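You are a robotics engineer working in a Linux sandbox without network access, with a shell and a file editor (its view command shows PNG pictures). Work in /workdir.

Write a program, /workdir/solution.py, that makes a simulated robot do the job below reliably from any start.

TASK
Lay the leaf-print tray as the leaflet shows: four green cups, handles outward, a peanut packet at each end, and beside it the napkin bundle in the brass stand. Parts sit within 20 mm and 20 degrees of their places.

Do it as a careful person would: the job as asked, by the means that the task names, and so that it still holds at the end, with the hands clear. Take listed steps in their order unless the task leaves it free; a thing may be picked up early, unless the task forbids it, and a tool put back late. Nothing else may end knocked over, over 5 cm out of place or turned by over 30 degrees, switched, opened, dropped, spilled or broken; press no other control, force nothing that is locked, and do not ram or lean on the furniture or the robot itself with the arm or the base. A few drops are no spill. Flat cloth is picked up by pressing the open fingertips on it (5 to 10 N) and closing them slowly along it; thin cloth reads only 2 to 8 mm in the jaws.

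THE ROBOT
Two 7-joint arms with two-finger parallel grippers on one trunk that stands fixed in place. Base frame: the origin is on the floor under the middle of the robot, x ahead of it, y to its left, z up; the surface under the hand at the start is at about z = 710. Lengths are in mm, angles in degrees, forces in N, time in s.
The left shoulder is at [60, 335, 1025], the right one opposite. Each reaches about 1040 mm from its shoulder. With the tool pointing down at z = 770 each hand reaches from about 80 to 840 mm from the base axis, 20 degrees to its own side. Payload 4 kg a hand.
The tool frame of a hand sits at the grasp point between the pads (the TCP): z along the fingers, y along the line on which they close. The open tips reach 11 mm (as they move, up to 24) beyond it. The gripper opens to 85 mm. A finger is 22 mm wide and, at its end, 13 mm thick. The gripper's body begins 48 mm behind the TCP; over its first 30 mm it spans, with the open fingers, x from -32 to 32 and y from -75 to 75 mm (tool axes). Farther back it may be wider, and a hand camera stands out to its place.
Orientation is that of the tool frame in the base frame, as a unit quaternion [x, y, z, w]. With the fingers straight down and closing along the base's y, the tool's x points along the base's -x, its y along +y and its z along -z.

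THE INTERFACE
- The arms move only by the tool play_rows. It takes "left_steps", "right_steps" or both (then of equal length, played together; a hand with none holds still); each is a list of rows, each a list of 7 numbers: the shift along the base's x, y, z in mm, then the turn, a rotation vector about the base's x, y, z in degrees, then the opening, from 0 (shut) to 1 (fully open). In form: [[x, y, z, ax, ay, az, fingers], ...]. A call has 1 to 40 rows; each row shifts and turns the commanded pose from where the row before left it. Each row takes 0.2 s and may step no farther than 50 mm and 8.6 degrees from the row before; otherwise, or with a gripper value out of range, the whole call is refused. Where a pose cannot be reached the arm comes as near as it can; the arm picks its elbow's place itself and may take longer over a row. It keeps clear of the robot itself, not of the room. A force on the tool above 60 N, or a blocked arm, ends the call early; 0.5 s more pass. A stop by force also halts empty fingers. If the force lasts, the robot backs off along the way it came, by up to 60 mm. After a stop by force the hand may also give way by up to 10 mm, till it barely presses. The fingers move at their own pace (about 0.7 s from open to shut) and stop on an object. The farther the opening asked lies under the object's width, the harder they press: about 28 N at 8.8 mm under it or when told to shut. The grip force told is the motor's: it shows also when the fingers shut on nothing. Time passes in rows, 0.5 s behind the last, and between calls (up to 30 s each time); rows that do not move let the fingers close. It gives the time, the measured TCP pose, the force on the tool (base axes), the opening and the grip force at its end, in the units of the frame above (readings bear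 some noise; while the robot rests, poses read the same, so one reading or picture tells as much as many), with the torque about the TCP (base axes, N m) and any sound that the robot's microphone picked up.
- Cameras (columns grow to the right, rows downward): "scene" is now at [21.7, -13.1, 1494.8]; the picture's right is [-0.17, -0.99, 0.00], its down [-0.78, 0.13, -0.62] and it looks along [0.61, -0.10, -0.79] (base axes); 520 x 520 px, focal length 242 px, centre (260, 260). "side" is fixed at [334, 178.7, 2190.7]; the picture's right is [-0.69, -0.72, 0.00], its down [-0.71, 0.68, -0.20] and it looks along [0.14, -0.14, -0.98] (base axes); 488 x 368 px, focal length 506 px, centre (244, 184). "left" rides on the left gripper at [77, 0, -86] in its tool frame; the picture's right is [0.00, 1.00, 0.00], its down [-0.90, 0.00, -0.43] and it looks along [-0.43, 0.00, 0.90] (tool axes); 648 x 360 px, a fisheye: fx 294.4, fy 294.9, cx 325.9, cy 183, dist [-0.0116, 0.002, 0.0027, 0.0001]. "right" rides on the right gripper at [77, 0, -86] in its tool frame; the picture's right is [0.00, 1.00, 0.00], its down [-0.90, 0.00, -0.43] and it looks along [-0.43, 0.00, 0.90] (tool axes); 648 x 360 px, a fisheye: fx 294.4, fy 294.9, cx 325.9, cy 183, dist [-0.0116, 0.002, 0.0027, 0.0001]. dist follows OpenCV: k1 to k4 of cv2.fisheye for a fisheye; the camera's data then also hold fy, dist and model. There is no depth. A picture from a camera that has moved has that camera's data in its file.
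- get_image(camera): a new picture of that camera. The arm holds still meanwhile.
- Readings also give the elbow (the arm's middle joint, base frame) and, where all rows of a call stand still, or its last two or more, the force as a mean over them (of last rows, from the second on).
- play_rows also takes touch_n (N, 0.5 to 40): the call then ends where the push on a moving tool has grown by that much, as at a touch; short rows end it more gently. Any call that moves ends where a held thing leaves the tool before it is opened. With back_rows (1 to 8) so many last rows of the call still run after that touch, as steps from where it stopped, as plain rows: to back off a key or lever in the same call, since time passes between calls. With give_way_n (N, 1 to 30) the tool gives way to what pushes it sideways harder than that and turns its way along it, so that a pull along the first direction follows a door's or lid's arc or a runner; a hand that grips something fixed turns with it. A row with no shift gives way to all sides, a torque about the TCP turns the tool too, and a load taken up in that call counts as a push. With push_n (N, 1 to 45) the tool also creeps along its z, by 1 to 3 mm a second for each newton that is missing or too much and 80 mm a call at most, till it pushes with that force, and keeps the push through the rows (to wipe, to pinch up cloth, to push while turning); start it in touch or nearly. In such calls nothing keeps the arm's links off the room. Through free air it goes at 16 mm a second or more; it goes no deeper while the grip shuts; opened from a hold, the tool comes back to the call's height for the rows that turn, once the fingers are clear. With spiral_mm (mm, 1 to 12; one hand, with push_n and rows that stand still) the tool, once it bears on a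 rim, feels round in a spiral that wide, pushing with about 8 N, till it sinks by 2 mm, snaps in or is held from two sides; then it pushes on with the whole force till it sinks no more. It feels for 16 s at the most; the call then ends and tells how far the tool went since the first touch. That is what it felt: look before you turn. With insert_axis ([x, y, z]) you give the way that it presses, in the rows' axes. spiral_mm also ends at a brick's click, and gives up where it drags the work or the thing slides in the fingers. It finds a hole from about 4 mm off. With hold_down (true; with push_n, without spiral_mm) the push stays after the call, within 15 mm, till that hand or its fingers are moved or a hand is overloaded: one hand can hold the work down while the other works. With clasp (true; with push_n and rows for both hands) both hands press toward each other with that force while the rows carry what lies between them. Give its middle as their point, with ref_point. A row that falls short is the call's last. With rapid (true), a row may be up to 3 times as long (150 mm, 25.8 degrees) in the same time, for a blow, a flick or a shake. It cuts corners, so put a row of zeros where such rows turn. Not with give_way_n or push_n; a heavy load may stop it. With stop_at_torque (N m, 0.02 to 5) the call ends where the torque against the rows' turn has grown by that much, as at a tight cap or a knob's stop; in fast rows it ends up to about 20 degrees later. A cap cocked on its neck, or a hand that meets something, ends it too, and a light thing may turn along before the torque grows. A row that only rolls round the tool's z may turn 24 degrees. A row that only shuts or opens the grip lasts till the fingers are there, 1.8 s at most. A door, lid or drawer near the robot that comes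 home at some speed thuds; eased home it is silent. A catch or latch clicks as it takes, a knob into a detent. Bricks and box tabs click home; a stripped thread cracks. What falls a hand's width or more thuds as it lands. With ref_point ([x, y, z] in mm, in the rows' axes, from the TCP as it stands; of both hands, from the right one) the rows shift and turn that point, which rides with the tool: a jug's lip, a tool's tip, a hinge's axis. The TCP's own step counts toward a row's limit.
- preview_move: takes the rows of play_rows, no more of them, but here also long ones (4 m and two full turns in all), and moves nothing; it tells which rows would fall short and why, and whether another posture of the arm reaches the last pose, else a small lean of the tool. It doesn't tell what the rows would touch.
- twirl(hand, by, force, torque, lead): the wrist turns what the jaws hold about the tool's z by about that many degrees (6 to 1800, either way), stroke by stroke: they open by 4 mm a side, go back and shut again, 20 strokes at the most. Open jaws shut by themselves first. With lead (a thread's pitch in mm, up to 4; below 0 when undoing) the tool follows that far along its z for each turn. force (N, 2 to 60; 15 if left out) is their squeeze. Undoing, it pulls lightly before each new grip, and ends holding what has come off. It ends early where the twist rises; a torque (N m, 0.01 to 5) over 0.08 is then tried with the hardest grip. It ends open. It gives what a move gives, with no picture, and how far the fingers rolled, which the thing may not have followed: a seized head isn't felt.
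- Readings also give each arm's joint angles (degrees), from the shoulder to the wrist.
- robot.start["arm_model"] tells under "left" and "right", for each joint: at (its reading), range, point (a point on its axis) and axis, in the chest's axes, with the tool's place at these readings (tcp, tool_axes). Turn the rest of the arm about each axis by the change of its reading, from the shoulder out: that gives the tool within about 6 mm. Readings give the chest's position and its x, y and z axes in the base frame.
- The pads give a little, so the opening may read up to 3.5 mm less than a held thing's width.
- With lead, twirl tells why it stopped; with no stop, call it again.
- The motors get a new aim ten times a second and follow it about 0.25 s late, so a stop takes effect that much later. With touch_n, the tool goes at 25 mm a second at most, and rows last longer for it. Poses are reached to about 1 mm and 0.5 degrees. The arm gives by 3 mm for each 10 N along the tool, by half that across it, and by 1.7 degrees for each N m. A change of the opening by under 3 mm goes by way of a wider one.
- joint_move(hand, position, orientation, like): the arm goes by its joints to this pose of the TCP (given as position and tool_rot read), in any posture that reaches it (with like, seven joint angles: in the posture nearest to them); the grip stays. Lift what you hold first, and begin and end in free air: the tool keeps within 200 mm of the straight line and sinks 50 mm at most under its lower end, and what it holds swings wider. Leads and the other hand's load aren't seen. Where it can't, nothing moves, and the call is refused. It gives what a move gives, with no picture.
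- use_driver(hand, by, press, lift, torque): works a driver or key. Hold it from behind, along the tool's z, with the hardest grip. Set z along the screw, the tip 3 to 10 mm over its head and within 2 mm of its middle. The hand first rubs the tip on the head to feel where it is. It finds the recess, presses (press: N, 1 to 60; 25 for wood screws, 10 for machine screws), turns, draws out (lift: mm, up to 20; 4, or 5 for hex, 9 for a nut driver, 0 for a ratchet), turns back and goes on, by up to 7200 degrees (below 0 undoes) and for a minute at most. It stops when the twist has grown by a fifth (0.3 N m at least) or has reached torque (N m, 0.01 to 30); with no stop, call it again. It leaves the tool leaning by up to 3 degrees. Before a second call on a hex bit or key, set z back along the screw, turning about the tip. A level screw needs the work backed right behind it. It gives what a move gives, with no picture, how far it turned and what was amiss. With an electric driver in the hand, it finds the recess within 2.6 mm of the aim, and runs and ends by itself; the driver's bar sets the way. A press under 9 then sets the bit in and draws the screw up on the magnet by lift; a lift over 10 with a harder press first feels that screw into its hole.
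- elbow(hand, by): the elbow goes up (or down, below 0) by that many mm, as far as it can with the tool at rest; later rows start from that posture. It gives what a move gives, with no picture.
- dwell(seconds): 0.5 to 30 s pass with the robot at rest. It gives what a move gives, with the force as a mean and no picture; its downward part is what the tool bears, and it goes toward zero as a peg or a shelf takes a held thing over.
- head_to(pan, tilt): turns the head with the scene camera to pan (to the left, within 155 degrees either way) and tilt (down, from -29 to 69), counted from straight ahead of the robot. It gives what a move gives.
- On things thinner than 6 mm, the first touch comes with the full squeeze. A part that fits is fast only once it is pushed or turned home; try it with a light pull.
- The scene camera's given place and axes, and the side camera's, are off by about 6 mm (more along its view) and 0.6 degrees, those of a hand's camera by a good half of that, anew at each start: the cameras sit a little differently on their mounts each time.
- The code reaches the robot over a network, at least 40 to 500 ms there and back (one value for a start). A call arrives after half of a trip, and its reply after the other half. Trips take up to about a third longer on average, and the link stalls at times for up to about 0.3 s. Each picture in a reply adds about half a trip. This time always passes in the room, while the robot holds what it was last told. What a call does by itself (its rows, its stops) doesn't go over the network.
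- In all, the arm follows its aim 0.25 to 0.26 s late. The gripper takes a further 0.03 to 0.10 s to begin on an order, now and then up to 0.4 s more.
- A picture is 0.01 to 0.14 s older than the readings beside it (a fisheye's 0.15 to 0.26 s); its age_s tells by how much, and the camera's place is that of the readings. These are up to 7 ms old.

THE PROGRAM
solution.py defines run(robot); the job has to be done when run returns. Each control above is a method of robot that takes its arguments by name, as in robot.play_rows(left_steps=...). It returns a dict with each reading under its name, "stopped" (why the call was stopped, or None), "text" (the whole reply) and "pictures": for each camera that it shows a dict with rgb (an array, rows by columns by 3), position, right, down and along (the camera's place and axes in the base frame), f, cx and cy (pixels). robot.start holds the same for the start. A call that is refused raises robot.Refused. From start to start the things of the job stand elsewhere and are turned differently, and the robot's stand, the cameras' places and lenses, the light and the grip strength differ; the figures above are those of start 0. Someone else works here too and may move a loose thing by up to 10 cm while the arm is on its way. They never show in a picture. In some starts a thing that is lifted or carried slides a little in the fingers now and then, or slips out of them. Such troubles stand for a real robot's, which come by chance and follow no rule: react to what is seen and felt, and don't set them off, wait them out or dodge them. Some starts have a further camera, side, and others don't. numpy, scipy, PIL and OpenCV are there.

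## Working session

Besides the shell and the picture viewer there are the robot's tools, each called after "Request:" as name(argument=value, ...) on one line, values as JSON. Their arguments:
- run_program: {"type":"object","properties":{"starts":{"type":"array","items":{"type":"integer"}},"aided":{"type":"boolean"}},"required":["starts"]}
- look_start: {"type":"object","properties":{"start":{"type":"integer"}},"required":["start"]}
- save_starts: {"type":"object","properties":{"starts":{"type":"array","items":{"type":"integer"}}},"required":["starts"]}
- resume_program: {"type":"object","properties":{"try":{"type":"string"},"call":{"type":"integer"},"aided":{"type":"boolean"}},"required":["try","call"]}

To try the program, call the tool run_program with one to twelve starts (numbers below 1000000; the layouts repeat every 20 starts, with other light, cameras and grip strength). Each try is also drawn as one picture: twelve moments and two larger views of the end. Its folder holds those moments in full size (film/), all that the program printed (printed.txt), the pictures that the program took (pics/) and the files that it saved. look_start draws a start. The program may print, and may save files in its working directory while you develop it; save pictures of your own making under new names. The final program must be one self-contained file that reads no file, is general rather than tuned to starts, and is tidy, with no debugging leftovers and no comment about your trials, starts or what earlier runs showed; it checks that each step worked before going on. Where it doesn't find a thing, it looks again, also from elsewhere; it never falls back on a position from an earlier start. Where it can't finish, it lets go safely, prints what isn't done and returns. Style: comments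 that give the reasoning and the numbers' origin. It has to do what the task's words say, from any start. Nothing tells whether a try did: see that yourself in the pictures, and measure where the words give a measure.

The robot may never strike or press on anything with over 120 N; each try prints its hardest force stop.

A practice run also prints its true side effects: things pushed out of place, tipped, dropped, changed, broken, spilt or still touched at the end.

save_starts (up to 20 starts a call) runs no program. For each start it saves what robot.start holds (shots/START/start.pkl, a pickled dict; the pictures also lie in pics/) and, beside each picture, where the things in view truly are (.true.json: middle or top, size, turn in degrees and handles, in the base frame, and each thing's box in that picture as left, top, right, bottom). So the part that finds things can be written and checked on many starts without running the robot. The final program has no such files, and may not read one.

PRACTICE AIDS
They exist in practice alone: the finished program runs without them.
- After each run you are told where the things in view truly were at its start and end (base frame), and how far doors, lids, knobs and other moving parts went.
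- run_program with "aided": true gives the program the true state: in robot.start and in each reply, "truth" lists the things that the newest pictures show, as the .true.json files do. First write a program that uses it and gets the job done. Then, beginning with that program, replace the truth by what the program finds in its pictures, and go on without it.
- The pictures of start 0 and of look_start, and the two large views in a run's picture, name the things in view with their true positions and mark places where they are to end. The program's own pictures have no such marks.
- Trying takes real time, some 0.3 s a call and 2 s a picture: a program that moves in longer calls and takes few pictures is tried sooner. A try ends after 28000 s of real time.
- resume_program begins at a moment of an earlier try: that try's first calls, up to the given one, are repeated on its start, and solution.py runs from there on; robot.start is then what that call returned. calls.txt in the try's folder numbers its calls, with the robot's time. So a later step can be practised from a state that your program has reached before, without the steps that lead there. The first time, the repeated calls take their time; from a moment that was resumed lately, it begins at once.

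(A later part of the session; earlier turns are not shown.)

```bash
cd /workdir; cat src/f_job.py; cat dev/wrap.py
```

```text
# ----------------------------------------------------------------------------------------------
# The job
# ----------------------------------------------------------------------------------------------

PARTS = {'bundle': 1, 'cup': 4, 'stand': 1, 'packet': 2}   # the tallest first: they hide the others
HOVER_Z = TABLE_Z + 150    # at this height the open fingers are over everything

# Looks at the table, in the tray's frame: the point looked at, the camera's offset from it and the
# hand's bearing. The first four differ widely in bearing, which the calibration needs; the others
# cover the strip between the tray and the robot.
TRAY_LOOKS = [((0, 20), (-40, 20, 370), 15), ((0, -180), (-120, -60, 370), 10),
              ((0, 0), (-150, -60, 350), 80), ((-30, 0), (-140, 0, 350), -55)]
BOARD_LOOKS = [((-290, 240), (-60, -30, 400), 15), ((-300, 30), (-60, -40, 400), 10),
               ((-300, -170), (-60, 0, 400), 0)]
# Where something is missing, the same is seen from other sides and the area is widened.
OTHER_LOOKS = [((-280, 330), (-20, 20, 380), 45), ((-330, 100), (40, 0, 380), 50),
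               ((-330, -250), (40, 0, 380), -30), ((-100, -300), (-60, -60, 380), -10),
               ((0, 60), (-40, 0, 370), 30)]


class Setback(Exception):
    """Something is not as expected. The program then looks again and goes on from what it sees."""


def viewpoint(hand, point, offset, bearing):
    """A tool pose in reach from which the camera, about at point + offset, looks at the point."""
    tools, costs = [], []
    for shift in grid(range(-120, 121, 40), (-80, 0, 80), (-30, 0, 30)):
        for change in range(-45, 46, 15):
            ahead = -(offset + shift) @ turn((bearing + change) * Z)
            # The point goes 10 degrees above the picture's middle, away from the fingers.
            axes = pointing(bearing + change, math.degrees(math.atan2(ahead[0], -ahead[2])) + CAMERA_LEAN - 10)
            tools.append(pose(point + offset + shift - axes @ CAMERA, axes))
            costs.append(np.linalg.norm(shift) / 60 + abs(change) / 20)
    tools = np.array(tools)
    return tools[np.argmin(costs + strain(hand, tools[:, None])[0] + 99 * (tools[:, 2, 3] < SAFE_Z + 30))]


def hovering(tool):
    return at_height(tool, max(HOVER_Z, tool[2, 3] + 60))


def miss(kind, T, place):
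    """How far a pose is from a place, in mm or degrees, whichever is more."""
    yaw = wrap(yaw_of(T) - yaw_of(place))
    if kind != 'cup':   # the other parts are the same either way round
        yaw = wrap(2 * yaw) / 2
    return max(np.linalg.norm(apply(T, MIDDLE[kind]) - apply(place, MIDDLE[kind])), abs(yaw), tilt_of(T))


class Job:
    def __init__(self, robot):
        self.robot, self.arms, self.scene = robot, Arms(robot), Scene()
        self.planner = Planner(self.scene, {'right': 0, 'left': 1})
        self.white, self.mount_error = {}, {}   # for each hand's camera
        self.moves_made = []                    # the kind of part in each

    # -- Getting about ---------------------------------------------------------------------------

    def rise(self, hand):
        tool = self.arms.tool(hand)
        if tool[2, 3] < SAFE_Z - 10:
            self.arms.go(hand, at_height(tool, SAFE_Z))

    def park(self, hand):
        rest = pose((380, 520 * SIDES[hand], 1020), pointing(0, 10))
        if gap(self.arms.tool(hand), rest)[0] > 20:
            self.rise(hand)
            self.arms.swing(hand, rest)

    def travel(self, hand, target, posture=None):
        """Takes an empty hand to a pose above everything, with the other hand out of its way."""
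        self.park('left' if hand == 'right' else 'right')
        self.rise(hand)
        return self.arms.swing(hand, target, posture)

    # -- Looking ---------------------------------------------------------------------------------

    def picture(self, hand):
        picture = self.robot.get_image(camera=hand)['pictures'][hand]
        if hand not in self.white:
            self.white[hand] = white_of(picture['rgb'])
        return View(picture, self.white[hand], self.mount_error.get(hand, np.zeros(6)),
                    self.arms.tool(hand), self.arms.width(hand))

    def look(self, hand, frame, looks):
        views = []
        for point, offset, bearing in looks:
            target = viewpoint(hand, apply(frame, (*point, 0)), frame[:3, :3] @ offset, bearing + yaw_of(frame))
            self.travel(hand, target)
            self.arms.set_fingers(hand, FULL_OPENING)   # the arm also settles meanwhile
            views.append(self.picture(hand))
        return views

    def find_tray(self):
        """Looks over the table for the tray: straight ahead, then to either side."""
        for y in (-100, 150, -350):
            views = self.look('right', pose((750, y, TABLE_Z)), [((0, 0), (-170, -30, 440), 10)])
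            for guess in guesses('tray', 0 * Z, views, (750, y), 3):
                tray = refine(guess, views, ())
                if tray.quality > SEEN:
                    return tray
            self.white.clear()   # the placemat may not have been in that picture
        return None

    def look_at_tray(self, hand):
        """Takes the looks at the tray. The first time, they also calibrate that hand's camera."""
        if hand in self.mount_error:
            return self.look(hand, upright(self.scene.tray.T), TRAY_LOOKS[:2])
        side = -SIDES[hand]
        views = self.look(hand, upright(self.scene.tray.T),
                          [((x, y * side), (dx, dy * side, dz), bearing * side)
                           for (x, y), (dx, dy, dz), bearing in TRAY_LOOKS])
        error = calibrate(views, self.scene.tray)
        if error is not None:
            self.mount_error[hand] = error
        return views

    def search(self, kind, count, views, others):
        """The things of one kind in a set of views: first where they were, then by their colours."""
        def tries():
            yield from (thing for thing in self.scene.things if thing.kind == kind)
            for rest in RESTS[kind]:
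                yield from guesses(kind, rest, views, apply(self.scene.tray.T, (-170, 0, 0))[:2], 2 * count + 2)

        found = []
        for guess in tries():
            thing = refine(guess, views, others)
            thing.handle_known = guess.handle_known and gap(thing.T, guess.T)[0] < 6
            rivals = [other for other in found if other.distance(thing.middle) < 8 or kind in FLAT]
            if thing.quality > max([SEEN] + [rival.quality + 0.03 for rival in rivals]):
                found = [other for other in found if other not in rivals] + [thing]
            if sum(thing.quality > SEEN + 0.1 for thing in found) >= count:
                break
        return sorted(found, key=lambda thing: -thing.quality)[:count]

    def recognise(self, views):
        """Finds the parts, the tray and the board in a set of views. Returns whether all are there."""
        scene, parts, complete = self.scene, [], True
        for kind, count in PARTS.items():
            parts += self.search(kind, count, views, parts)
        for kind in FLAT:
            found = self.search(kind, 1, views, parts)
            setattr(scene, kind, found[0] if found else getattr(scene, kind))
            complete &= bool(found)
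        scene.parts = parts
        for part in parts:
            if part.kind == 'cup':
                find_handle(part, views, parts)
                complete &= part.handle_known
            resting = scene.resting(part.kind, part.T)
            if part.kind != 'bundle' and gap(resting, part.T)[0] < 4 and tilt_of(part.T) < 1:
                part.T = resting
        return complete and len(parts) == sum(PARTS.values())

    def survey(self):
        """Looks at the whole table anew."""
        views = self.look_at_tray('right') + self.look('right', upright(self.scene.tray.T), BOARD_LOOKS)
        if not self.recognise(views):
            self.recognise(views + self.look('right', upright(self.scene.tray.T), OTHER_LOOKS))

    def check_surroundings(self, view, part):
        """Makes sure that the things around a part are where they were, as far as a view shows them."""
        for thing in self.scene.things:
            near = np.linalg.norm(thing.middle[:2] - part.middle[:2]) < 170 and thing is not part
            if near and match(thing, view, view.clear_for(thing, self.scene.parts))[0] > 0.45:
                seen = fit(thing, [view], self.scene.parts, (2, 2, 0.2, 0.2, 0.2, 2), 4)
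                if seen.quality < SEEN / 2 or gap(seen.T, thing.T)[0] > 7:
                    raise Setback(f'the {thing.kind} is not where it was')

    def locate(self, part, view, doubt):
        """Corrects where a resting part is, from a close view."""
        seen = fit(part, [view], self.scene.parts, (doubt, doubt, 0.2, 0.3, 0.3, doubt), 2 * doubt)
        if seen.quality < SEEN:
            raise Setback(f'the {part.kind} is not where it should be')
        part.T = seen.T
        if part.kind == 'cup':
            find_handle(part, [view], self.scene.parts)

    def locate_held(self, move):
        """Sees how the part sits in the hand. Between the pads it can slide, and turn about their line."""
        part, tool = move.part, self.arms.tool(move.hand)
        part.T = tool @ np.linalg.inv(move.grasp)
        view = self.picture(move.hand)
        seen = fit(part, [view], (), (5, 1, 5, 1, 8, 1), 8, tool[:3, :3])
        if seen.quality > SEEN:
            part.T = seen.T
            if part.kind == 'cup':
                find_handle(part, [view], ())
            move.grasp = np.linalg.inv(part.T) @ tool
        return view

    # -- Handling --------------------------------------------------------------------------------

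    def roomy_opening(self, part, tool, most):
        """The widest opening, up to `most` more than the least, that costs the hand no room it needs."""
        needed = min(self.scene.hand_room(part, tool[None])[0] - 0.5, 8)
        wider = next(w for w in range(most, -1, -2) if self.scene.hand_room(part, tool[None], w)[0] > needed)
        return GRIP_WIDTH[part.kind] + PLAY[part.kind] + wider

    def holds(self, move):
        width = GRIP_WIDTH[move.part.kind]
        return self.arms.opening[move.hand] < width and abs(self.arms.width(move.hand) - width) < 7

    def check_grip(self, move):
        if not self.holds(move):
            move.part.handle_known = False
            raise Setback(f'no hold of the {move.part.kind}, the fingers read {self.arms.width(move.hand):.0f} mm')

    def pick(self, move):
        arms, hand, part = self.arms, move.hand, move.part
        tool = move.start @ move.grasp
        if not (self.travel(hand, at_height(tool, SAFE_Z), move.posture)
                and arms.can_follow(hand, [tool, *self.planner.carry(move), move.goal @ move.grasp])):
            raise Setback('the arm cannot follow the plan')
        arms.opening[hand] = FULL_OPENING
        arms.go(hand, hovering(tool))
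        view = self.picture(hand)
        self.locate(part, view, 3)
        self.check_surroundings(view, part)
        if max(gap(part.T, move.start)) > 9:
            raise Setback(f'the {part.kind} has moved')
        move.start = part.T
        tool = move.start @ move.grasp
        # The fingers slide down along the part's sides, also where it leans.
        up = unit(Z - tool[2, 1] * tool[:3, 1])
        arms.opening[hand] = self.roomy_opening(part, tool, 14)
        arms.go(hand, shifted(tool, 45 * up))
        if arms.feel(hand, tool, 4, 4) and gap(arms.tool(hand), tool)[0] > 3:
            raise Setback(f'the hand met something on its way to the {part.kind}')
        # The fingers press hardest from 9 mm under a part's width.
        arms.set_fingers(hand, GRIP_WIDTH[part.kind] - 14)
        self.check_grip(move)

    def carry(self, move):
        """Lifts the part and takes it over its goal."""
        lifted, over = self.planner.carry(move)
        stopped = self.arms.go(move.hand, lifted, step=15) or self.arms.go(move.hand, over, step=30)
        self.check_grip(move)
        if stopped:
            raise Setback(f'the {move.part.kind} was stopped on its way')

    def lower(self, move):
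        """Lowers the part onto its goal by touch. Returns how far above the goal it stopped."""
        arms, hand, kind = self.arms, move.hand, move.part.kind
        tool = move.goal @ move.grasp
        arms.go(hand, at_height(tool, arms.tool(hand)[2, 3]), step=10)
        if not arms.feel(hand, shifted(tool, 7 * Z), 3, 4):
            # The last stretch goes at 6 mm/s: the arm stops 0.25 s late and gives 3 mm for each 10 N.
            tipped = kind == 'packet' and tilt_of(move.goal) > 5
            arms.feel(hand, tool if tipped else shifted(tool, -8 * Z), 2.5, 1.2)
        self.check_grip(move)
        return arms.tool(hand)[2, 3] - tool[2, 3]

    def let_go(self, move):
        arms, hand, part = self.arms, move.hand, move.part
        part.T = move.goal if part.kind == 'bundle' else self.scene.resting(part.kind, upright(move.goal))
        arms.set_fingers(hand, self.roomy_opening(part, arms.tool(hand), 6))
        arms.go(hand, hovering(arms.tool(hand)), step=12)
        arms.set_fingers(hand, FULL_OPENING)

    def set_down(self, move):
        part, view = move.part, self.locate_held(move)
        self.check_surroundings(view, part)
        for stand in self.scene.of_kind('stand'):
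            if part.kind == 'bundle' and gap(stand.T, move.goal)[0] < 10:
                # The slot leaves 2.5 mm a side, so the stand is located anew from right above it.
                self.locate(stand, view, 2)
                move.goal = min((T for T, _ in goals_for(self.scene, 'bundle', None)),
                                key=lambda T: gap(T, move.goal)[1])
        if self.lower(move) > 6:
            # It may have slid down in the fingers and be standing where it should.
            self.locate_held(move)
            if part.T[2, 3] > move.goal[2, 3] + 6:
                raise Setback(f'the {part.kind} met something above its place')
        self.let_go(move)
        self.locate(part, self.picture(move.hand), 5)

    def make(self, move):
        """Makes a move. After a setback a part that is still held goes back to where it came from."""
        arms, hand = self.arms, move.hand
        try:
            if hand not in self.mount_error:
                self.look_at_tray(hand)
            self.pick(move)
            self.carry(move)
            self.set_down(move)
        except Setback:
            self.planner.failed.append(move)
            if self.holds(move):
                lifted, over = self.planner.carry(move)
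                arms.go(hand, at_height(arms.tool(hand), max(over[2, 3], arms.tool(hand)[2, 3])), step=15)
                arms.go(hand, lifted, step=20)
                back = Move(move.part, move.goal, move.start, hand, move.index, None, 0)
                back.grasp = move.grasp
                self.lower(back)
                self.let_go(back)
            elif arms.opening[hand] < GRIP_WIDTH[move.part.kind]:
                arms.set_fingers(hand, arms.width(hand) + 10)
            raise

    # -- The whole -------------------------------------------------------------------------------

    def open_steps(self):
        """The steps that are not done, as (kind, empty places), and the parts that are not in place.

        20 mm and 20 degrees are allowed. A part that is off by more than 10 is set right, but from
        its kind's third correction on 16 will do.
        """
        steps, loose = [], list(self.scene.parts)
        for kind, places in STEPS:
            tolerance = 10 if self.moves_made.count(kind) < 2 * PARTS[kind] + 2 else 16
            empty = []
            for place in places:
                T = place_pose(self.scene, kind, place)
                there = [part for part in loose if part.kind == kind and miss(kind, part.T, T) < tolerance]
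                if kind == 'bundle':
                    there = [part for part in loose if part.kind == kind and self.scene.in_stand(part)]
                if there:
                    loose.remove(there[0])
                else:
                    empty.append(place)
            if empty:
                steps.append((kind, empty))
        return steps, loose

    def move_for(self, kind, places, loose):
        """A move that takes a step further: with one of its parts, or with one that is in the way."""
        parts = [part for part in loose if part.kind == kind]
        if not parts or kind == 'bundle' and not self.scene.of_kind('stand'):
            return None
        for bundle in self.scene.of_kind('bundle'):
            if kind == 'stand' and self.scene.in_stand(bundle):
                return self.planner.aside(bundle)
        # The right hand does most, so a left place is best filled before the one to its right.
        goals = [(T, cost + 1.5 * (kind == 'cup' and place != places[0])) for place in places
                 for T, cost in goals_for(self.scene, kind, place)]
        move = self.planner.plan(parts, goals)
        spots = np.array([part.middle for part in parts] + [T[:3, 3] for T, _ in goals])
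        for other in sorted(loose, key=lambda other: other.distance(spots).min()):
            if not move and other.distance(spots).min() < 70 and parts != [other]:
                move = self.planner.aside(other)
        return move

    def next_move(self):
        steps, loose = self.open_steps()
        for kind, places in steps:
            # As a last resort the hand may brush a neighbour; it goes down by touch anyway.
            for self.planner.least_room in (2, -1):
                move = self.move_for(kind, places, loose)
                if move:
                    return move
        return None

    def lay_tray(self):
        self.scene.tray = self.find_tray()
        surveyed = False
        while len(self.moves_made) < 30:
            if not surveyed:
                self.survey()
            surveyed, move = False, self.next_move()
            if not move:
                return
            try:
                while move and len(self.moves_made) < 30:
                    self.moves_made.append(move.part.kind)
                    self.make(move)
                    move = self.next_move()
            except Setback as setback:
                print('Looking again:', setback)


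def run(robot):
    job = Job(robot)
    job.lay_tray()
    for hand in SIDES:
        job.park(hand)
    print(job.open_steps()[0])

# ---- development wrapper: logs and records, changes nothing
import pickle, time, traceback
np.set_printoptions(precision=1, suppress=True, linewidth=200)
NAMES={'green cup':'cup','peanut packet':'packet','brass napkin stand':'stand','napkin bundle':'bundle','leaf-print serving tray':'tray','snack board':'board'}
SHOTS=[]; LOG=open('log.txt','w'); JOB=[]
def log(*a): print(f"[{JOB[0].arms.readings['clock']:.0f} p{len(SHOTS)-1}]",*a,file=LOG,flush=True)
def vs_truth(th, shots):
    c=[t for s in shots for t in (s['truth'] or []) if NAMES.get(t['name'])==th.kind and 'centre' in t]
    if not c: return ''
    bc=apply(th.T,{'cup':(10,0,31.5),'packet':(0,0,9.5),'stand':(0,0,34),'bundle':(0,0,52.5),'tray':(0,0,8.5),'board':(0,0,17)}[th.kind])
    t=min(c,key=lambda t:np.linalg.norm(bc-t['centre']))
    dy=wrap(yaw_of(th.T)-t.get('yaw',0)-(90 if th.kind in('packet','tray','board') else 0))
    if th.kind in('stand','bundle','tray','board'): dy=wrap(2*dy)/2
    return f"err {bc-t['centre']} yaw {dy:.0f} truetilt {t.get('tilt')}"
class Spy:
    def __init__(s, r): s.r=r; s.start=r.start; s.Refused=r.Refused
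    def __getattr__(s, n):
        f=getattr(s.r,n)
        def g(**k):
            try: out=f(**k)
            except s.Refused as e: log('REFUSED',n,str(e)[:200]); raise
            if n=='get_image':
                h=k['camera']; J=JOB[0]; t=J.arms.tool(h)
                SHOTS.append(dict(out['pictures'][h],hand=h,truth=out.get('truth'),tcp=(t[:3,3],t[:3,:3]),width=J.arms.width(h),things=[(x.kind,x.T.copy()) for x in J.scene.things]))
            elif n=='preview_move':
                if 'fall short' in out['text']: log('preview',out['text'][:300])
            elif out.get('stopped'):
                h='left' if 'left_steps' in k or k.get('hand')=='left' else 'right'
                log('   stop',n,out['stopped'].split('; the comm')[0].replace('the force on the tool changed by as much as was asked','touch')[11:110],np.array(out[h+'_position']),np.array(out[h+'_force']))
            if n not in('get_image','preview_move'):
                for l in out['text'].split('\n'):
                    if 'sound' in l or 'heard' in l or 'short' in l: log('   text',l[:200])
            return out
        return g
def after(cls,name,fn):
    old=getattr(cls,name)
    def new(self,*a,**k):
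        t0=time.process_time()
        try: out=old(self,*a,**k)
        except Setback as e: log('   failed',name,f'q{LASTQ[0]:.2f}'); raise
        fn(self,out,time.process_time()-t0,*a); return out
    setattr(cls,name,new)
def _rec(J,out,dt,views):
    log('recognise',out,f'{dt:.0f}s',J.mount_error)
    for t in J.scene.things: log('    ',t,f'q{t.quality:.2f}',vs_truth(t,SHOTS[-len(views):]))
after(Job,'recognise',_rec)
def _mv(J,m,dt):
    if m:
        tool=m.start@m.grasp
        log(f'MOVE {m.part} -> {m.goal[:3,3]} yaw {yaw_of(m.goal):.0f} tip {tilt_of(m.goal):.0f} | {m.hand} pitch {180-tilt_of(tool):.0f} tcp {m.grasp[:3,3]} cost {m.cost:.1f} room {J.scene.hand_room(m.part,np.array([tool,m.goal@m.grasp]))} {dt:.0f}s')
after(Job,'next_move',_mv)
_fit=fit; LASTQ=[0]
def fit(*a,**k):
    r=_fit(*a,**k); LASTQ[0]=r.quality; return r
after(Job,'locate',lambda J,o,dt,p,v,d: log('   close',p,f'q{LASTQ[0]:.2f}',vs_truth(p,SHOTS[-1:])))
after(Job,'check_grip',lambda J,o,dt,m: log('   grip',J.arms.width(m.hand),np.array(J.arms.readings[m.hand+'_force']),J.arms.readings[m.hand+'_moment']))
after(Job,'lower',lambda J,o,dt,m: log('   lowered',round(o,1)))
def _held(J,o,dt,m):
    g=grasps(m.part.kind)[0][m.index]; a,b=np.linalg.inv(g),np.linalg.inv(m.grasp)
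    log('   held',m.part,f'q{LASTQ[0]:.2f}',vs_truth(m.part,SHOTS[-1:]),'shift',apply(b,g[:3,3]),'turn',turn_between(a,b))
after(Job,'locate_held',_held)
_make=Job.make; BAD=[]
def make(J,m):
    if len(BAD)>=MAXBAD or J.arms.readings['clock']>MAXCLOCK: raise RuntimeError('dev stop')
    try: _make(J,m)
    except Setback as e: BAD.append(1); log('SETBACK',e); raise
Job.make=make
MAXBAD,MAXCLOCK=4,900
_init=Job.__init__
def init(self,r): _init(self,r); JOB.append(self)
Job.__init__=init
_run=run
def run(robot):
    try: _run(Spy(robot))
    except Exception: print(traceback.format_exc()[-500:] if 'dev stop' not in traceback.format_exc()[-30:] else 'dev stop')
    finally:
        J=JOB[0]
        pickle.dump(dict(shots=SHOTS,white=J.white,mount=J.mount_error),open('rec.pkl','wb'))
        print('clock',J.arms.readings['clock'],'pics',len(SHOTS))
```

```bash
cd /workdir; cat src/*.py dev/wrap.py > solution.py; nproc
```

```text
2
```

Request:
run_program(starts=[1,5,14,0], aided=true)

```text
start 1: the program ran to its end; ended at 417 s after 189 calls; force stops 0; side effects: none; picture: runs/011_start1/film.png
truly, at the start (base frame, mm): green cup middle [464.0, -227.0, 750.0], turned -133.0 degrees; green cup middle [476.0, -373.0, 750.0], turned 49.0 degrees; green cup middle [365.0, -265.0, 750.0], turned 74.0 degrees; green cup middle [326.0, -382.0, 747.0], turned -87.0 degrees; peanut packet middle [396.0, 135.0, 728.0], turned 120.0 degrees; peanut packet middle [451.0, 28.0, 728.0], turned -94.0 degrees; brass napkin stand middle [449.0, -42.0, 752.0], turned -2.0 degrees; napkin bundle middle [446.0, -100.0, 770.0], turned -2.0 degrees; snack board middle [446.0, -115.0, 727.0], turned -92.0 degrees; leaflet middle [821.0, 225.0, 830.0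], turned -91.0 degrees; placemat middle [708.0, -174.0, 710.0]; leaf-print serving tray middle [712.0, -172.0, 720.0], turned -88.0 degrees; teaspoon middle [650.0, -525.0, 717.0], turned 5.0 degrees; teaspoon middle [655.0, -575.0, 717.0], turned -4.0 degrees
truly, at the end (base frame, mm): green cup middle [770.0, -209.0, 746.0], turned 6.0 degrees; green cup middle [757.0, -127.0, 746.0], turned -1.0 degrees; green cup middle [662.0, -131.0, 746.0], turned -175.0 degrees; green cup middle [661.0, -211.0, 746.0], turned 177.0 degrees; peanut packet middle [396.0, 135.0, 728.0], turned 120.0 degrees; peanut packet middle [451.0, 28.0, 728.0], turned -94.0 degrees; brass napkin stand middle [449.0, -42.0, 752.0], turned -2.0 degrees; napkin bundle middle [446.0, -100.0, 770.0], turned -2.0 degrees; paper napkin middle [627.0, 611.0, 742.0]; paper napkin middle [632.0, 602.0, 743.0]; paper napkin middle [631.0, 614.0, 743.0]; snack board middle [446.0, -115.0, 727.0], turned -92.0 degrees; zip bag middle [640.0, 613.0, 739.0]; snack packet middle [661.0, 527.0, 743.0], turned 89.0 degrees; napkin holder middle [621.0, 654.0, 727.0], turned 39.0 degrees; snack packet middle [661.0, 526.0, 724.0], turned 90.0 degrees
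Looking again: no hold of the cup, the fingers read 44 mm
Looking again: the hand met something on its way to the stand
Looking again: the hand met something on its way to the stand
Looking again: the hand met something on its way to the stand
dev stop
clock 417.3 pics 44

start 5: the program ran to its end; ended at 583 s after 219 calls; force stops 0; side effects: none; picture: runs/011_start5/film.png
truly, at the start (base frame, mm): green cup middle [710.0, -105.0, 750.0], turned 113.0 degrees; green cup middle [707.0, -275.0, 750.0], turned -74.0 degrees; green cup middle [511.0, -92.0, 746.0], turned -96.0 degrees; green cup middle [558.0, -278.0, 749.0], turned 135.0 degrees; peanut packet middle [653.0, 253.0, 728.0], turned 84.0 degrees; peanut packet middle [625.0, 136.0, 728.0], turned -92.0 degrees; brass napkin stand middle [625.0, 66.0, 752.0], turned 0.0 degrees; napkin bundle middle [624.0, 8.0, 770.0], turned 0.0 degrees; snack board middle [624.0, -7.0, 727.0], turned -90.0 degrees
truly, at the end (base frame, mm): green cup middle [967.0, -110.0, 746.0], turned 2.0 degrees; green cup middle [963.0, -34.0, 746.0], turned -2.0 degrees; green cup middle [865.0, -33.0, 746.0], turned -178.0 degrees; green cup middle [867.0, -114.0, 746.0], turned 174.0 degrees; peanut packet middle [653.0, 253.0, 728.0], turned 84.0 degrees; peanut packet middle [625.0, 136.0, 728.0], turned -92.0 degrees; brass napkin stand middle [625.0, 66.0, 752.0], turned 0.0 degrees; napkin bundle middle [625.0, 7.0, 770.0], turned 0.0 degrees; snack board middle [624.0, -7.0, 727.0], turned -90.0 degrees
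Looking again: the cup met something above its place
Looking again: the stand is not where it should be
Looking again: the hand met something on its way to the stand
Looking again: the stand is not where it should be
dev stop
clock 582.9 pics 49

start 14: the program ran to its end; ended at 474 s after 183 calls; force stops 0; side effects: none; picture: runs/011_start14/film.png
truly, at the start (base frame, mm): green cup middle [680.0, -129.0, 748.0], turned 135.0 degrees; green cup middle [668.0, -333.0, 750.0], turned -46.0 degrees; green cup middle [508.0, -131.0, 750.0], turned -132.0 degrees; green cup middle [487.0, -289.0, 750.0], turned -93.0 degrees; peanut packet middle [662.0, 211.0, 723.0], turned -80.0 degrees; peanut packet middle [645.0, 83.0, 728.0], turned -93.0 degrees; brass napkin stand middle [575.0, 3.0, 752.0], turned 0.0 degrees; napkin bundle middle [575.0, -55.0, 770.0], turned 0.0 degrees; snack board middle [575.0, -70.0, 727.0], turned -90.0 degrees
truly, at the end (base frame, mm): green cup middle [813.0, -83.0, 746.0], turned -179.0 degrees; green cup middle [916.0, -80.0, 746.0], turned 0.0 degrees; green cup middle [813.0, -159.0, 746.0], turned 179.0 degrees; green cup middle [917.0, -158.0, 746.0], turned -1.0 degrees; peanut packet middle [662.0, 211.0, 723.0], turned -80.0 degrees; peanut packet middle [645.0, 83.0, 728.0], turned -93.0 degrees; brass napkin stand middle [575.0, 3.0, 752.0], turned 0.0 degrees; napkin bundle middle [575.0, -55.0, 770.0], turned 0.0 degrees; snack board middle [575.0, -70.0, 727.0], turned -90.0 degrees
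Looking again: the hand met something on its way to the stand
Looking again: the hand met something on its way to the stand
Looking again: the hand met something on its way to the stand
Looking again: the stand is not where it should be
dev stop
clock 473.3 pics 44

start 0: the program ran to its end; ended at 542 s after 258 calls; force stops 0; side effects: none; picture: runs/011_start0/film.png
truly, at the start (base frame, mm): green cup middle [574.0, -223.0, 750.0], turned 170.0 degrees; green cup middle [522.0, -379.0, 750.0], turned 36.0 degrees; green cup middle [406.0, -209.0, 750.0], turned -31.0 degrees; green cup middle [402.0, -393.0, 749.0], turned 31.0 degrees; peanut packet middle [451.0, 132.0, 728.0], turned 147.0 degrees; peanut packet middle [475.0, 23.0, 728.0], turned -92.0 degrees; brass napkin stand middle [475.0, -47.0, 752.0], turned 0.0 degrees; napkin bundle middle [475.0, -105.0, 770.0], turned 0.0 degrees; teaspoon middle [700.0, -525.0, 717.0], turned 5.0 degrees; snack board middle [475.0, -120.0, 727.0], turned -90.0 degrees; leaflet middle [856.0, 228.0, 830.0], turned -92.0 degrees; teaspoon middle [705.0, -575.0, 717.0], turned -4.0 degrees
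truly, at the end (base frame, mm): green cup middle [721.0, -131.0, 746.0], turned 180.0 degrees; green cup middle [823.0, -130.0, 746.0], turned 4.0 degrees; green cup middle [714.0, -210.0, 746.0], turned -177.0 degrees; green cup middle [823.0, -209.0, 746.0], turned -1.0 degrees; peanut packet middle [451.0, 132.0, 728.0], turned 147.0 degrees; peanut packet middle [475.0, 23.0, 728.0], turned -92.0 degrees; brass napkin stand middle [475.0, -47.0, 752.0], turned 0.0 degrees; napkin bundle middle [475.0, -105.0, 770.0], turned 0.0 degrees; snack board middle [475.0, -120.0, 727.0], turned -90.0 degrees; paper napkin middle [677.0, 611.0, 742.0]; paper napkin middle [682.0, 602.0, 743.0]; paper napkin middle [681.0, 614.0, 743.0]; zip bag middle [690.0, 613.0, 739.0]; snack packet middle [711.0, 527.0, 743.0], turned 89.0 degrees; napkin holder middle [671.0, 654.0, 727.0], turned 39.0 degrees; snack packet middle [711.0, 526.0, 724.0], turned 90.0 degrees
Looking again: the hand met something on its way to the stand
Looking again: the hand met something on its way to the stand
Looking again: the hand met something on its way to the stand
Looking again: the hand met something on its way to the stand
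dev stop
clock 542.1 pics 60
```

```bash
cd /workdir; cut -c1-230 runs/011_start1/log.txt
```

```text
[57 p7] recognise True 7s {'right': array([ 3.7,  3.9, -6.7, -0.1,  0.1, -0.3])}
[57 p7]      tray at (711, -169, 710), turned 1, leaning 0 q0.48 err [-1.3  2.5 -1.4] yaw -1 truetilt 0
[57 p7]      board at (445, -114, 710), turned -2, leaning 0 q0.82 err [-1.2  0.9  0.3] yaw -0 truetilt 0
[57 p7]      bundle at (445, -99, 718), turned -2, leaning 0 q0.72 err [-0.6  0.9  0.7] yaw -0 truetilt 0
[57 p7]      cup at (361, -272, 718), turned 75, leaning 0 q0.73 err [-1.1  2.3 -0.5] yaw 1 truetilt 0
[57 p7]      cup at (333, -372, 716), turned -87, leaning 15 q0.69 err [-0.7  0.7 -0.6] yaw -0 truetilt 15
[57 p7]      cup at (469, -219, 718), turned -134, leaning 0 q0.68 err [-1.8  0.5 -0.5] yaw -1 truetilt 0
[57 p7]      cup at (470, -379, 718), turned 48, leaning 0 q0.65 err [ 0.2  1.1 -0.5] yaw -1 truetilt 0
[57 p7]      stand at (448, -41, 718), turned -2, leaning 0 q0.54 err [-1.2  1.1  0. ] yaw -0 truetilt 0
[57 p7]      packet at (396, 136, 718), turned -150, leaning 0 q0.69 err [ 0.1  1.1 -0.5] yaw 0 truetilt 0
[57 p7]      packet at (449, 28, 718), turned -4, leaning 0 q0.56 err [-2.2  0.2 -0.5] yaw 0 truetilt 0
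[57 p7] MOVE cup at (470, -379, 718), turned 48, leaning 0 -> [ 751.9 -129.6  714. ] yaw 1 tip 0 | right pitch 12 tcp [ 0.9  0.  54.6] cost 0.0 room [55.6 99. ] 2s
[72 p8]    close cup at (470, -380, 718), turned 48, leaning 0 q0.83 err [ 0.2  0.3 -0.5] yaw -1 truetilt 0
[79 p8]    grip 57.2 [0.7 0.1 0.2] [-0.01, -0.03, -0.02]
[86 p8]    grip 57.2 [ 0.1 -0.3 -0.3] [0.01, 0.03, 0.0]
[86 p9]    held cup at (760, -132, 754), turned 4, leaning 7 q0.40 err [ 4.2 -1.2  3.2] yaw 2 truetilt 0 shift [ 3.1  0.4 -3.1] turn [-0.9  6.3 -3.1]
[90 p9]    stop play_rows row 7 (right hand): touch [ 751.1 -129.   769.7] [ 0.3 -0.2 -0.4]
[91 p9]    grip 57.2 [ 0.3 -0.2 -0.4] [-0.01, -0.02, 0.01]
[91 p9]    lowered 4.5
[97 p10]    close cup at (745, -127, 714), turned -2, leaning 0 q0.66 err [-0.2  0.8 -0.5] yaw -1 truetilt 0
[97 p10] MOVE cup at (469, -219, 718), turned -134, leaning 0 -> [ 753.5 -207.6  714. ] yaw 1 tip 0 | right pitch 15 tcp [ 0.8 -0.8 54.6] cost 0.2 room [35.7 14.5] 1s
[106 p11]    close cup at (469, -220, 718), turned -137, leaning 0 q0.67 err [-2.5  0.6 -0.5] yaw -4 truetilt 0
[113 p11]    grip 57.7 [ 0.3 -0.5  1.3] [-0.02, 0.0, 0.0]
[121 p11]    grip 57.7 [ 0.7 -0.2 -0.7] [0.0, -0.02, 0.03]
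[121 p12]    held cup at (747, -204, 753), turned 1, leaning 1 q0.42 err [-3.   2.3  1.9] yaw -4 truetilt 1 shift [ 5.4 -0.7 -3.1] turn [ 0.5  0.4 -0.1]
[124 p12]    stop play_rows row 7 (right hand): touch [ 760.6 -211.9  769.2] [0.  0.5 0.1]
[127 p12]    grip 57.7 [0.  0.5 0.1] [0.01, 0.01, -0.02]
[127 p12]    lowered 2.1
[133 p13]    close cup at (758, -209, 714), turned 4, leaning 0 q0.46 err [ 0.4  1.  -0.5] yaw -2 truetilt 0
[133 p13] MOVE cup at (361, -272, 718), turned 75, leaning 0 -> [ 667.9 -131.3  714. ] yaw -179 tip 0 | right pitch 15 tcp [-0.8  0.8 54.6] cost 0.2 room [41.6  9.9] 1s
[144 p14]    close cup at (361, -273, 718), turned 75, leaning 0 q0.66 err [-1.5  0.5 -0.5] yaw 1 truetilt 0
[151 p14]    grip 58.6 [-0.3 -0.1  1.5] [-0.01, 0.0, -0.02]
[154 p14]    stop play_rows row 10 (right hand): the held thing left the tool [ 488.7 -215.6  805.5] [-0.6 -0.1 -0.4]
[156 p14]    failed check_grip q0.53
[157 p14] SETBACK no hold of the cup, the fingers read 44 mm
[187 p19] recognise True 7s {'right': array([ 3.7,  3.9, -6.7, -0.1,  0.1, -0.3])}
[187 p19]      tray at (711, -170, 711), turned 2, leaning 0 q0.45 err [-1.4  1.9 -0.2] yaw -0 truetilt 0
[187 p19]      board at (445, -114, 710), turned -2, leaning 0 q0.84 err [-1.1  1.   0. ] yaw -0 truetilt 0
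[187 p19]      bundle at (445, -99, 718), turned -2, leaning 0 q0.70 err [-0.7  0.7  0.8] yaw -0 truetilt 0
[187 p19]      cup at (333, -372, 716), turned -89, leaning 15 q0.80 err [-1.   0.8 -0.5] yaw -2 truetilt 15
[187 p19]      cup at (420, -244, 718), turned 104, leaning 0 q0.74 err [-1.   1.5 -0.5] yaw -1 truetilt 0
[187 p19]      cup at (745, -127, 714), turned -0, leaning 0 q0.66 err [-0.1  0.1 -0.5] yaw 1 truetilt 0
[187 p19]      cup at (758, -209, 714), turned 6, leaning 0 q0.46 err [-0.5  1.3 -0.5] yaw -0 truetilt 0
[187 p19]      stand at (448, -40, 718), turned -2, leaning 0 q0.52 err [-1.   1.6  0. ] yaw 0 truetilt 0
[187 p19]      packet at (396, 136, 718), turned -150, leaning 0 q0.68 err [-0.1  1.3 -0.5] yaw 0 truetilt 0
[187 p19]      packet at (449, 28, 718), turned -4, leaning 0 q0.55 err [-2.1  0.5 -0.5] yaw 0 truetilt 0
[187 p19] MOVE cup at (420, -244, 718), turned 104, leaning 0 -> [ 667.5 -132.3  714. ] yaw -178 tip 0 | right pitch 0 tcp [ 0.   0.  54.5] cost 0.0 room [71.3 25.9] 1s
[202 p20]    close cup at (420, -244, 718), turned 107, leaning 0 q0.81 err [-2.1  1.2 -0.5] yaw 2 truetilt 0
[209 p20]    grip 58.3 [0.7 0.7 0.5] [0.02, -0.03, 0.0]
[215 p20]    grip 57.3 [ 0.7  0.  -0.6] [-0.01, 0.03, -0.03]
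[215 p21]    held cup at (668, -131, 750), turned -179, leaning 0 q0.36 err [-2.5 -0.3  1.2] yaw -4 truetilt 1 shift [0. 0. 0.] turn [0. 0. 0.]
[219 p21]    stop play_rows row 6 (right hand): touch [ 667.9 -132.6  770.9] [ 0.5 -0.3 -0.6]
[221 p21]    grip 57.3 [ 0.5 -0.3 -0.6] [-0.03, 0.04, -0.01]
[221 p21]    lowered 2.4
[227 p22]    close cup at (669, -130, 714), turned -172, leaning 0 q0.63 err [-2.2  0.3 -0.5] yaw 3 truetilt 0
[227 p22] MOVE cup at (333, -372, 716), turned -89, leaning 15 -> [ 669.6 -210.3  714. ] yaw -178 tip 0 | right pitch 23 tcp [-1.7 -1.7 55.2] cost 1.9 room [99.   9.9] 0s
[242 p23]    close cup at (333, -372, 716), turned -86, leaning 15 q0.92 err [-0.2  0.9 -0.3] yaw 1 truetilt 15
[248 p23]    grip 57.9 [-0.8  0.1  0.9] [-0.02, 0.01, -0.03]
[256 p23]    grip 57.6 [-0.3 -0.5 -0.9] [0.01, 0.02, 0.03]
[256 p24]    held cup at (670, -210, 749), turned -178, leaning 3 q0.85 err [-0.4  0.5 -2.4] yaw 5 truetilt 2 shift [-2.6 -0.2 -0.3] turn [-0.1  2.4 -0. ]
[259 p24]    stop play_rows row 11 (right hand): touch [ 673.4 -205.8  769.4] [ 1.3 -0.3  0.2]
[262 p24]    grip 57.6 [ 1.3 -0.3  0.2] [0.02, -0.02, 0.0]
[262 p24]    lowered -0.8
[268 p25]    close cup at (669, -211, 714), turned 178, leaning 0 q0.69 err [-1.6  0.4 -0.5] yaw 1 truetilt 0
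[268 p25] MOVE stand at (448, -40, 718), turned -2, leaning 0 -> [ 717.7 -434.1  710. ] yaw 2 tip 0 | right pitch 0 tcp [ 0.   0.  78.1] cost 3.1 room [ 4.4 71. ] 1s
[281 p26]    close stand at (447, -42, 718), turned -2, leaning 0 q0.54 err [-2.4  0.4 -0. ] yaw -0 truetilt 0
[283 p26]    stop play_rows row 10 (right hand): touch [446.6 -41.6 811.6] [ 0.2 -0.9  0.9]
[286 p26] SETBACK the hand met something on its way to the stand
[316 p31] recognise True 3s {'right': array([ 3.7,  3.9, -6.7, -0.1,  0.1, -0.3])}
[316 p31]      tray at (713, -170, 711), turned 1, leaning 0 q0.47 err [-1.4  2.4 -0.7] yaw -1 truetilt 0
[316 p31]      board at (445, -114, 710), turned -2, leaning 0 q0.85 err [-1.   1.   0.2] yaw -0 truetilt 0
[316 p31]      bundle at (445, -99, 718), turned -2, leaning 0 q0.69 err [-0.6  0.7  0.7] yaw -0 truetilt 0
[316 p31]      cup at (747, -126, 714), turned -1, leaning 0 q0.62 err [ 0.2  0.6 -0.5] yaw 0 truetilt 0
[316 p31]      cup at (669, -210, 714), turned 177, leaning 0 q0.58 err [-2.   1.4 -0.5] yaw 0 truetilt 0
[316 p31]      cup at (670, -130, 714), turned -173, leaning 0 q0.54 err [-2.   0.3 -0.5] yaw 2 truetilt 0
[316 p31]      cup at (760, -208, 714), turned 5, leaning 0 q0.48 err [-0.2  1.8 -0.4] yaw -1 truetilt 0
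[316 p31]      stand at (449, -40, 718), turned -2, leaning 0 q0.54 err [-0.3  1.7  0. ] yaw -0 truetilt 0
[316 p31]      packet at (396, 136, 718), turned -150, leaning 0 q0.67 err [ 0.2  1.1 -0.5] yaw 0 truetilt 0
[316 p31]      packet at (449, 28, 718), turned -4, leaning 0 q0.56 err [-1.9  0.4 -0.5] yaw 0 truetilt 0
[316 p31] MOVE stand at (449, -40, 718), turned -2, leaning 0 -> [ 719.4 -433.5  710. ] yaw -179 tip 0 | right pitch 0 tcp [12.   0.  76.8] cost 3.6 room [ 4.4 71. ] 0s
[329 p32]    close stand at (448, -41, 718), turned -2, leaning 0 q0.44 err [-1.1  0.7 -0. ] yaw 0 truetilt 0
[331 p32]    stop play_rows row 10 (right hand): touch [460.6 -42.  812.1] [ 0.   0.1 -0.3]
[333 p32] SETBACK the hand met something on its way to the stand
[368 p37] recognise True 6s {'right': array([ 3.7,  3.9, -6.7, -0.1,  0.1, -0.3])}
[368 p37]      tray at (713, -170, 711), turned 1, leaning 0 q0.47 err [-1.3  2.2 -0. ] yaw -1 truetilt 0
[368 p37]      board at (445, -114, 710), turned -2, leaning 0 q0.87 err [-1.   1.   0.1] yaw -0 truetilt 0
[368 p37]      bundle at (445, -99, 718), turned -2, leaning 0 q0.71 err [-0.6  0.8  0.6] yaw -0 truetilt 0
[368 p37]      cup at (747, -127, 714), turned -1, leaning 0 q0.61 err [ 0.1  0.4 -0.5] yaw 0 truetilt 0
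[368 p37]      cup at (669, -210, 714), turned 177, leaning 0 q0.57 err [-1.9  1.6 -0.5] yaw -0 truetilt 0
[368 p37]      cup at (670, -130, 714), turned -176, leaning 0 q0.53 err [-1.9  0.8 -0.5] yaw -1 truetilt 0
[368 p37]      cup at (760, -208, 714), turned 5, leaning 0 q0.49 err [-0.3  1.5 -0.4] yaw -1 truetilt 0
[368 p37]      stand at (448, -40, 718), turned -2, leaning 0 q0.53 err [-0.9  1.6  0. ] yaw 0 truetilt 0
[368 p37]      packet at (396, 136, 718), turned -150, leaning 0 q0.67 err [ 0.1  1.4 -0.5] yaw 0 truetilt 0
[368 p37]      packet at (449, 29, 718), turned -4, leaning 0 q0.56 err [-2.   0.6 -0.5] yaw 0 truetilt 0
[368 p37] MOVE stand at (448, -40, 718), turned -2, leaning 0 -> [ 718.7 -433.7  710. ] yaw 1 tip 0 | right pitch 12 tcp [-2.1  0.  77.9] cost 3.6 room [ 3.1 71. ] 1s
[382 p38]    close stand at (447, -42, 718), turned -2, leaning 0 q0.46 err [-2.2  0.  -0. ] yaw -0 truetilt 0
[384 p38]    stop play_rows row 10 (right hand): touch [444.9 -41.1 812.3] [-0.5  0.7  0.6]
[387 p38] SETBACK the hand met something on its way to the stand
[417 p43] recognise True 5s {'right': array([ 3.7,  3.9, -6.7, -0.1,  0.1, -0.3])}
[417 p43]      tray at (713, -170, 711), turned 1, leaning 0 q0.46 err [-1.5  2.2 -0.4] yaw -1 truetilt 0
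[417 p43]      board at (445, -114, 710), turned -2, leaning 0 q0.88 err [-1.2  1.   0.1] yaw -0 truetilt 0
[417 p43]      bundle at (445, -99, 718), turned -2, leaning 0 q0.70 err [-0.8  0.8  0.7] yaw -0 truetilt 0
[417 p43]      cup at (747, -127, 714), turned -1, leaning 0 q0.63 err [ 0.1  0.3 -0.5] yaw -0 truetilt 0
[417 p43]      cup at (669, -210, 714), turned 177, leaning 0 q0.58 err [-2.1  1.4 -0.5] yaw -0 truetilt 0
[417 p43]      cup at (670, -130, 714), turned -176, leaning 0 q0.52 err [-2.1  0.6 -0.5] yaw -1 truetilt 0
[417 p43]      cup at (760, -208, 714), turned 5, leaning 0 q0.49 err [-0.5  1.5 -0.5] yaw -1 truetilt 0
[417 p43]      stand at (448, -40, 718), turned -2, leaning 0 q0.54 err [-1.   1.7  0. ] yaw -0 truetilt 0
[417 p43]      packet at (396, 136, 718), turned -150, leaning 0 q0.67 err [-0.1  1.3 -0.5] yaw 0 truetilt 0
[417 p43]      packet at (449, 28, 718), turned -4, leaning 0 q0.56 err [-2.3  0.4 -0.5] yaw 0 truetilt 0
[417 p43] MOVE stand at (448, -40, 718), turned -2, leaning 0 -> [ 719.1 -433.7  710. ] yaw -179 tip 0 | right pitch 12 tcp [ 2.1 -0.  77.9] cost 4.3 room [ 3.1 71. ] 1s
```

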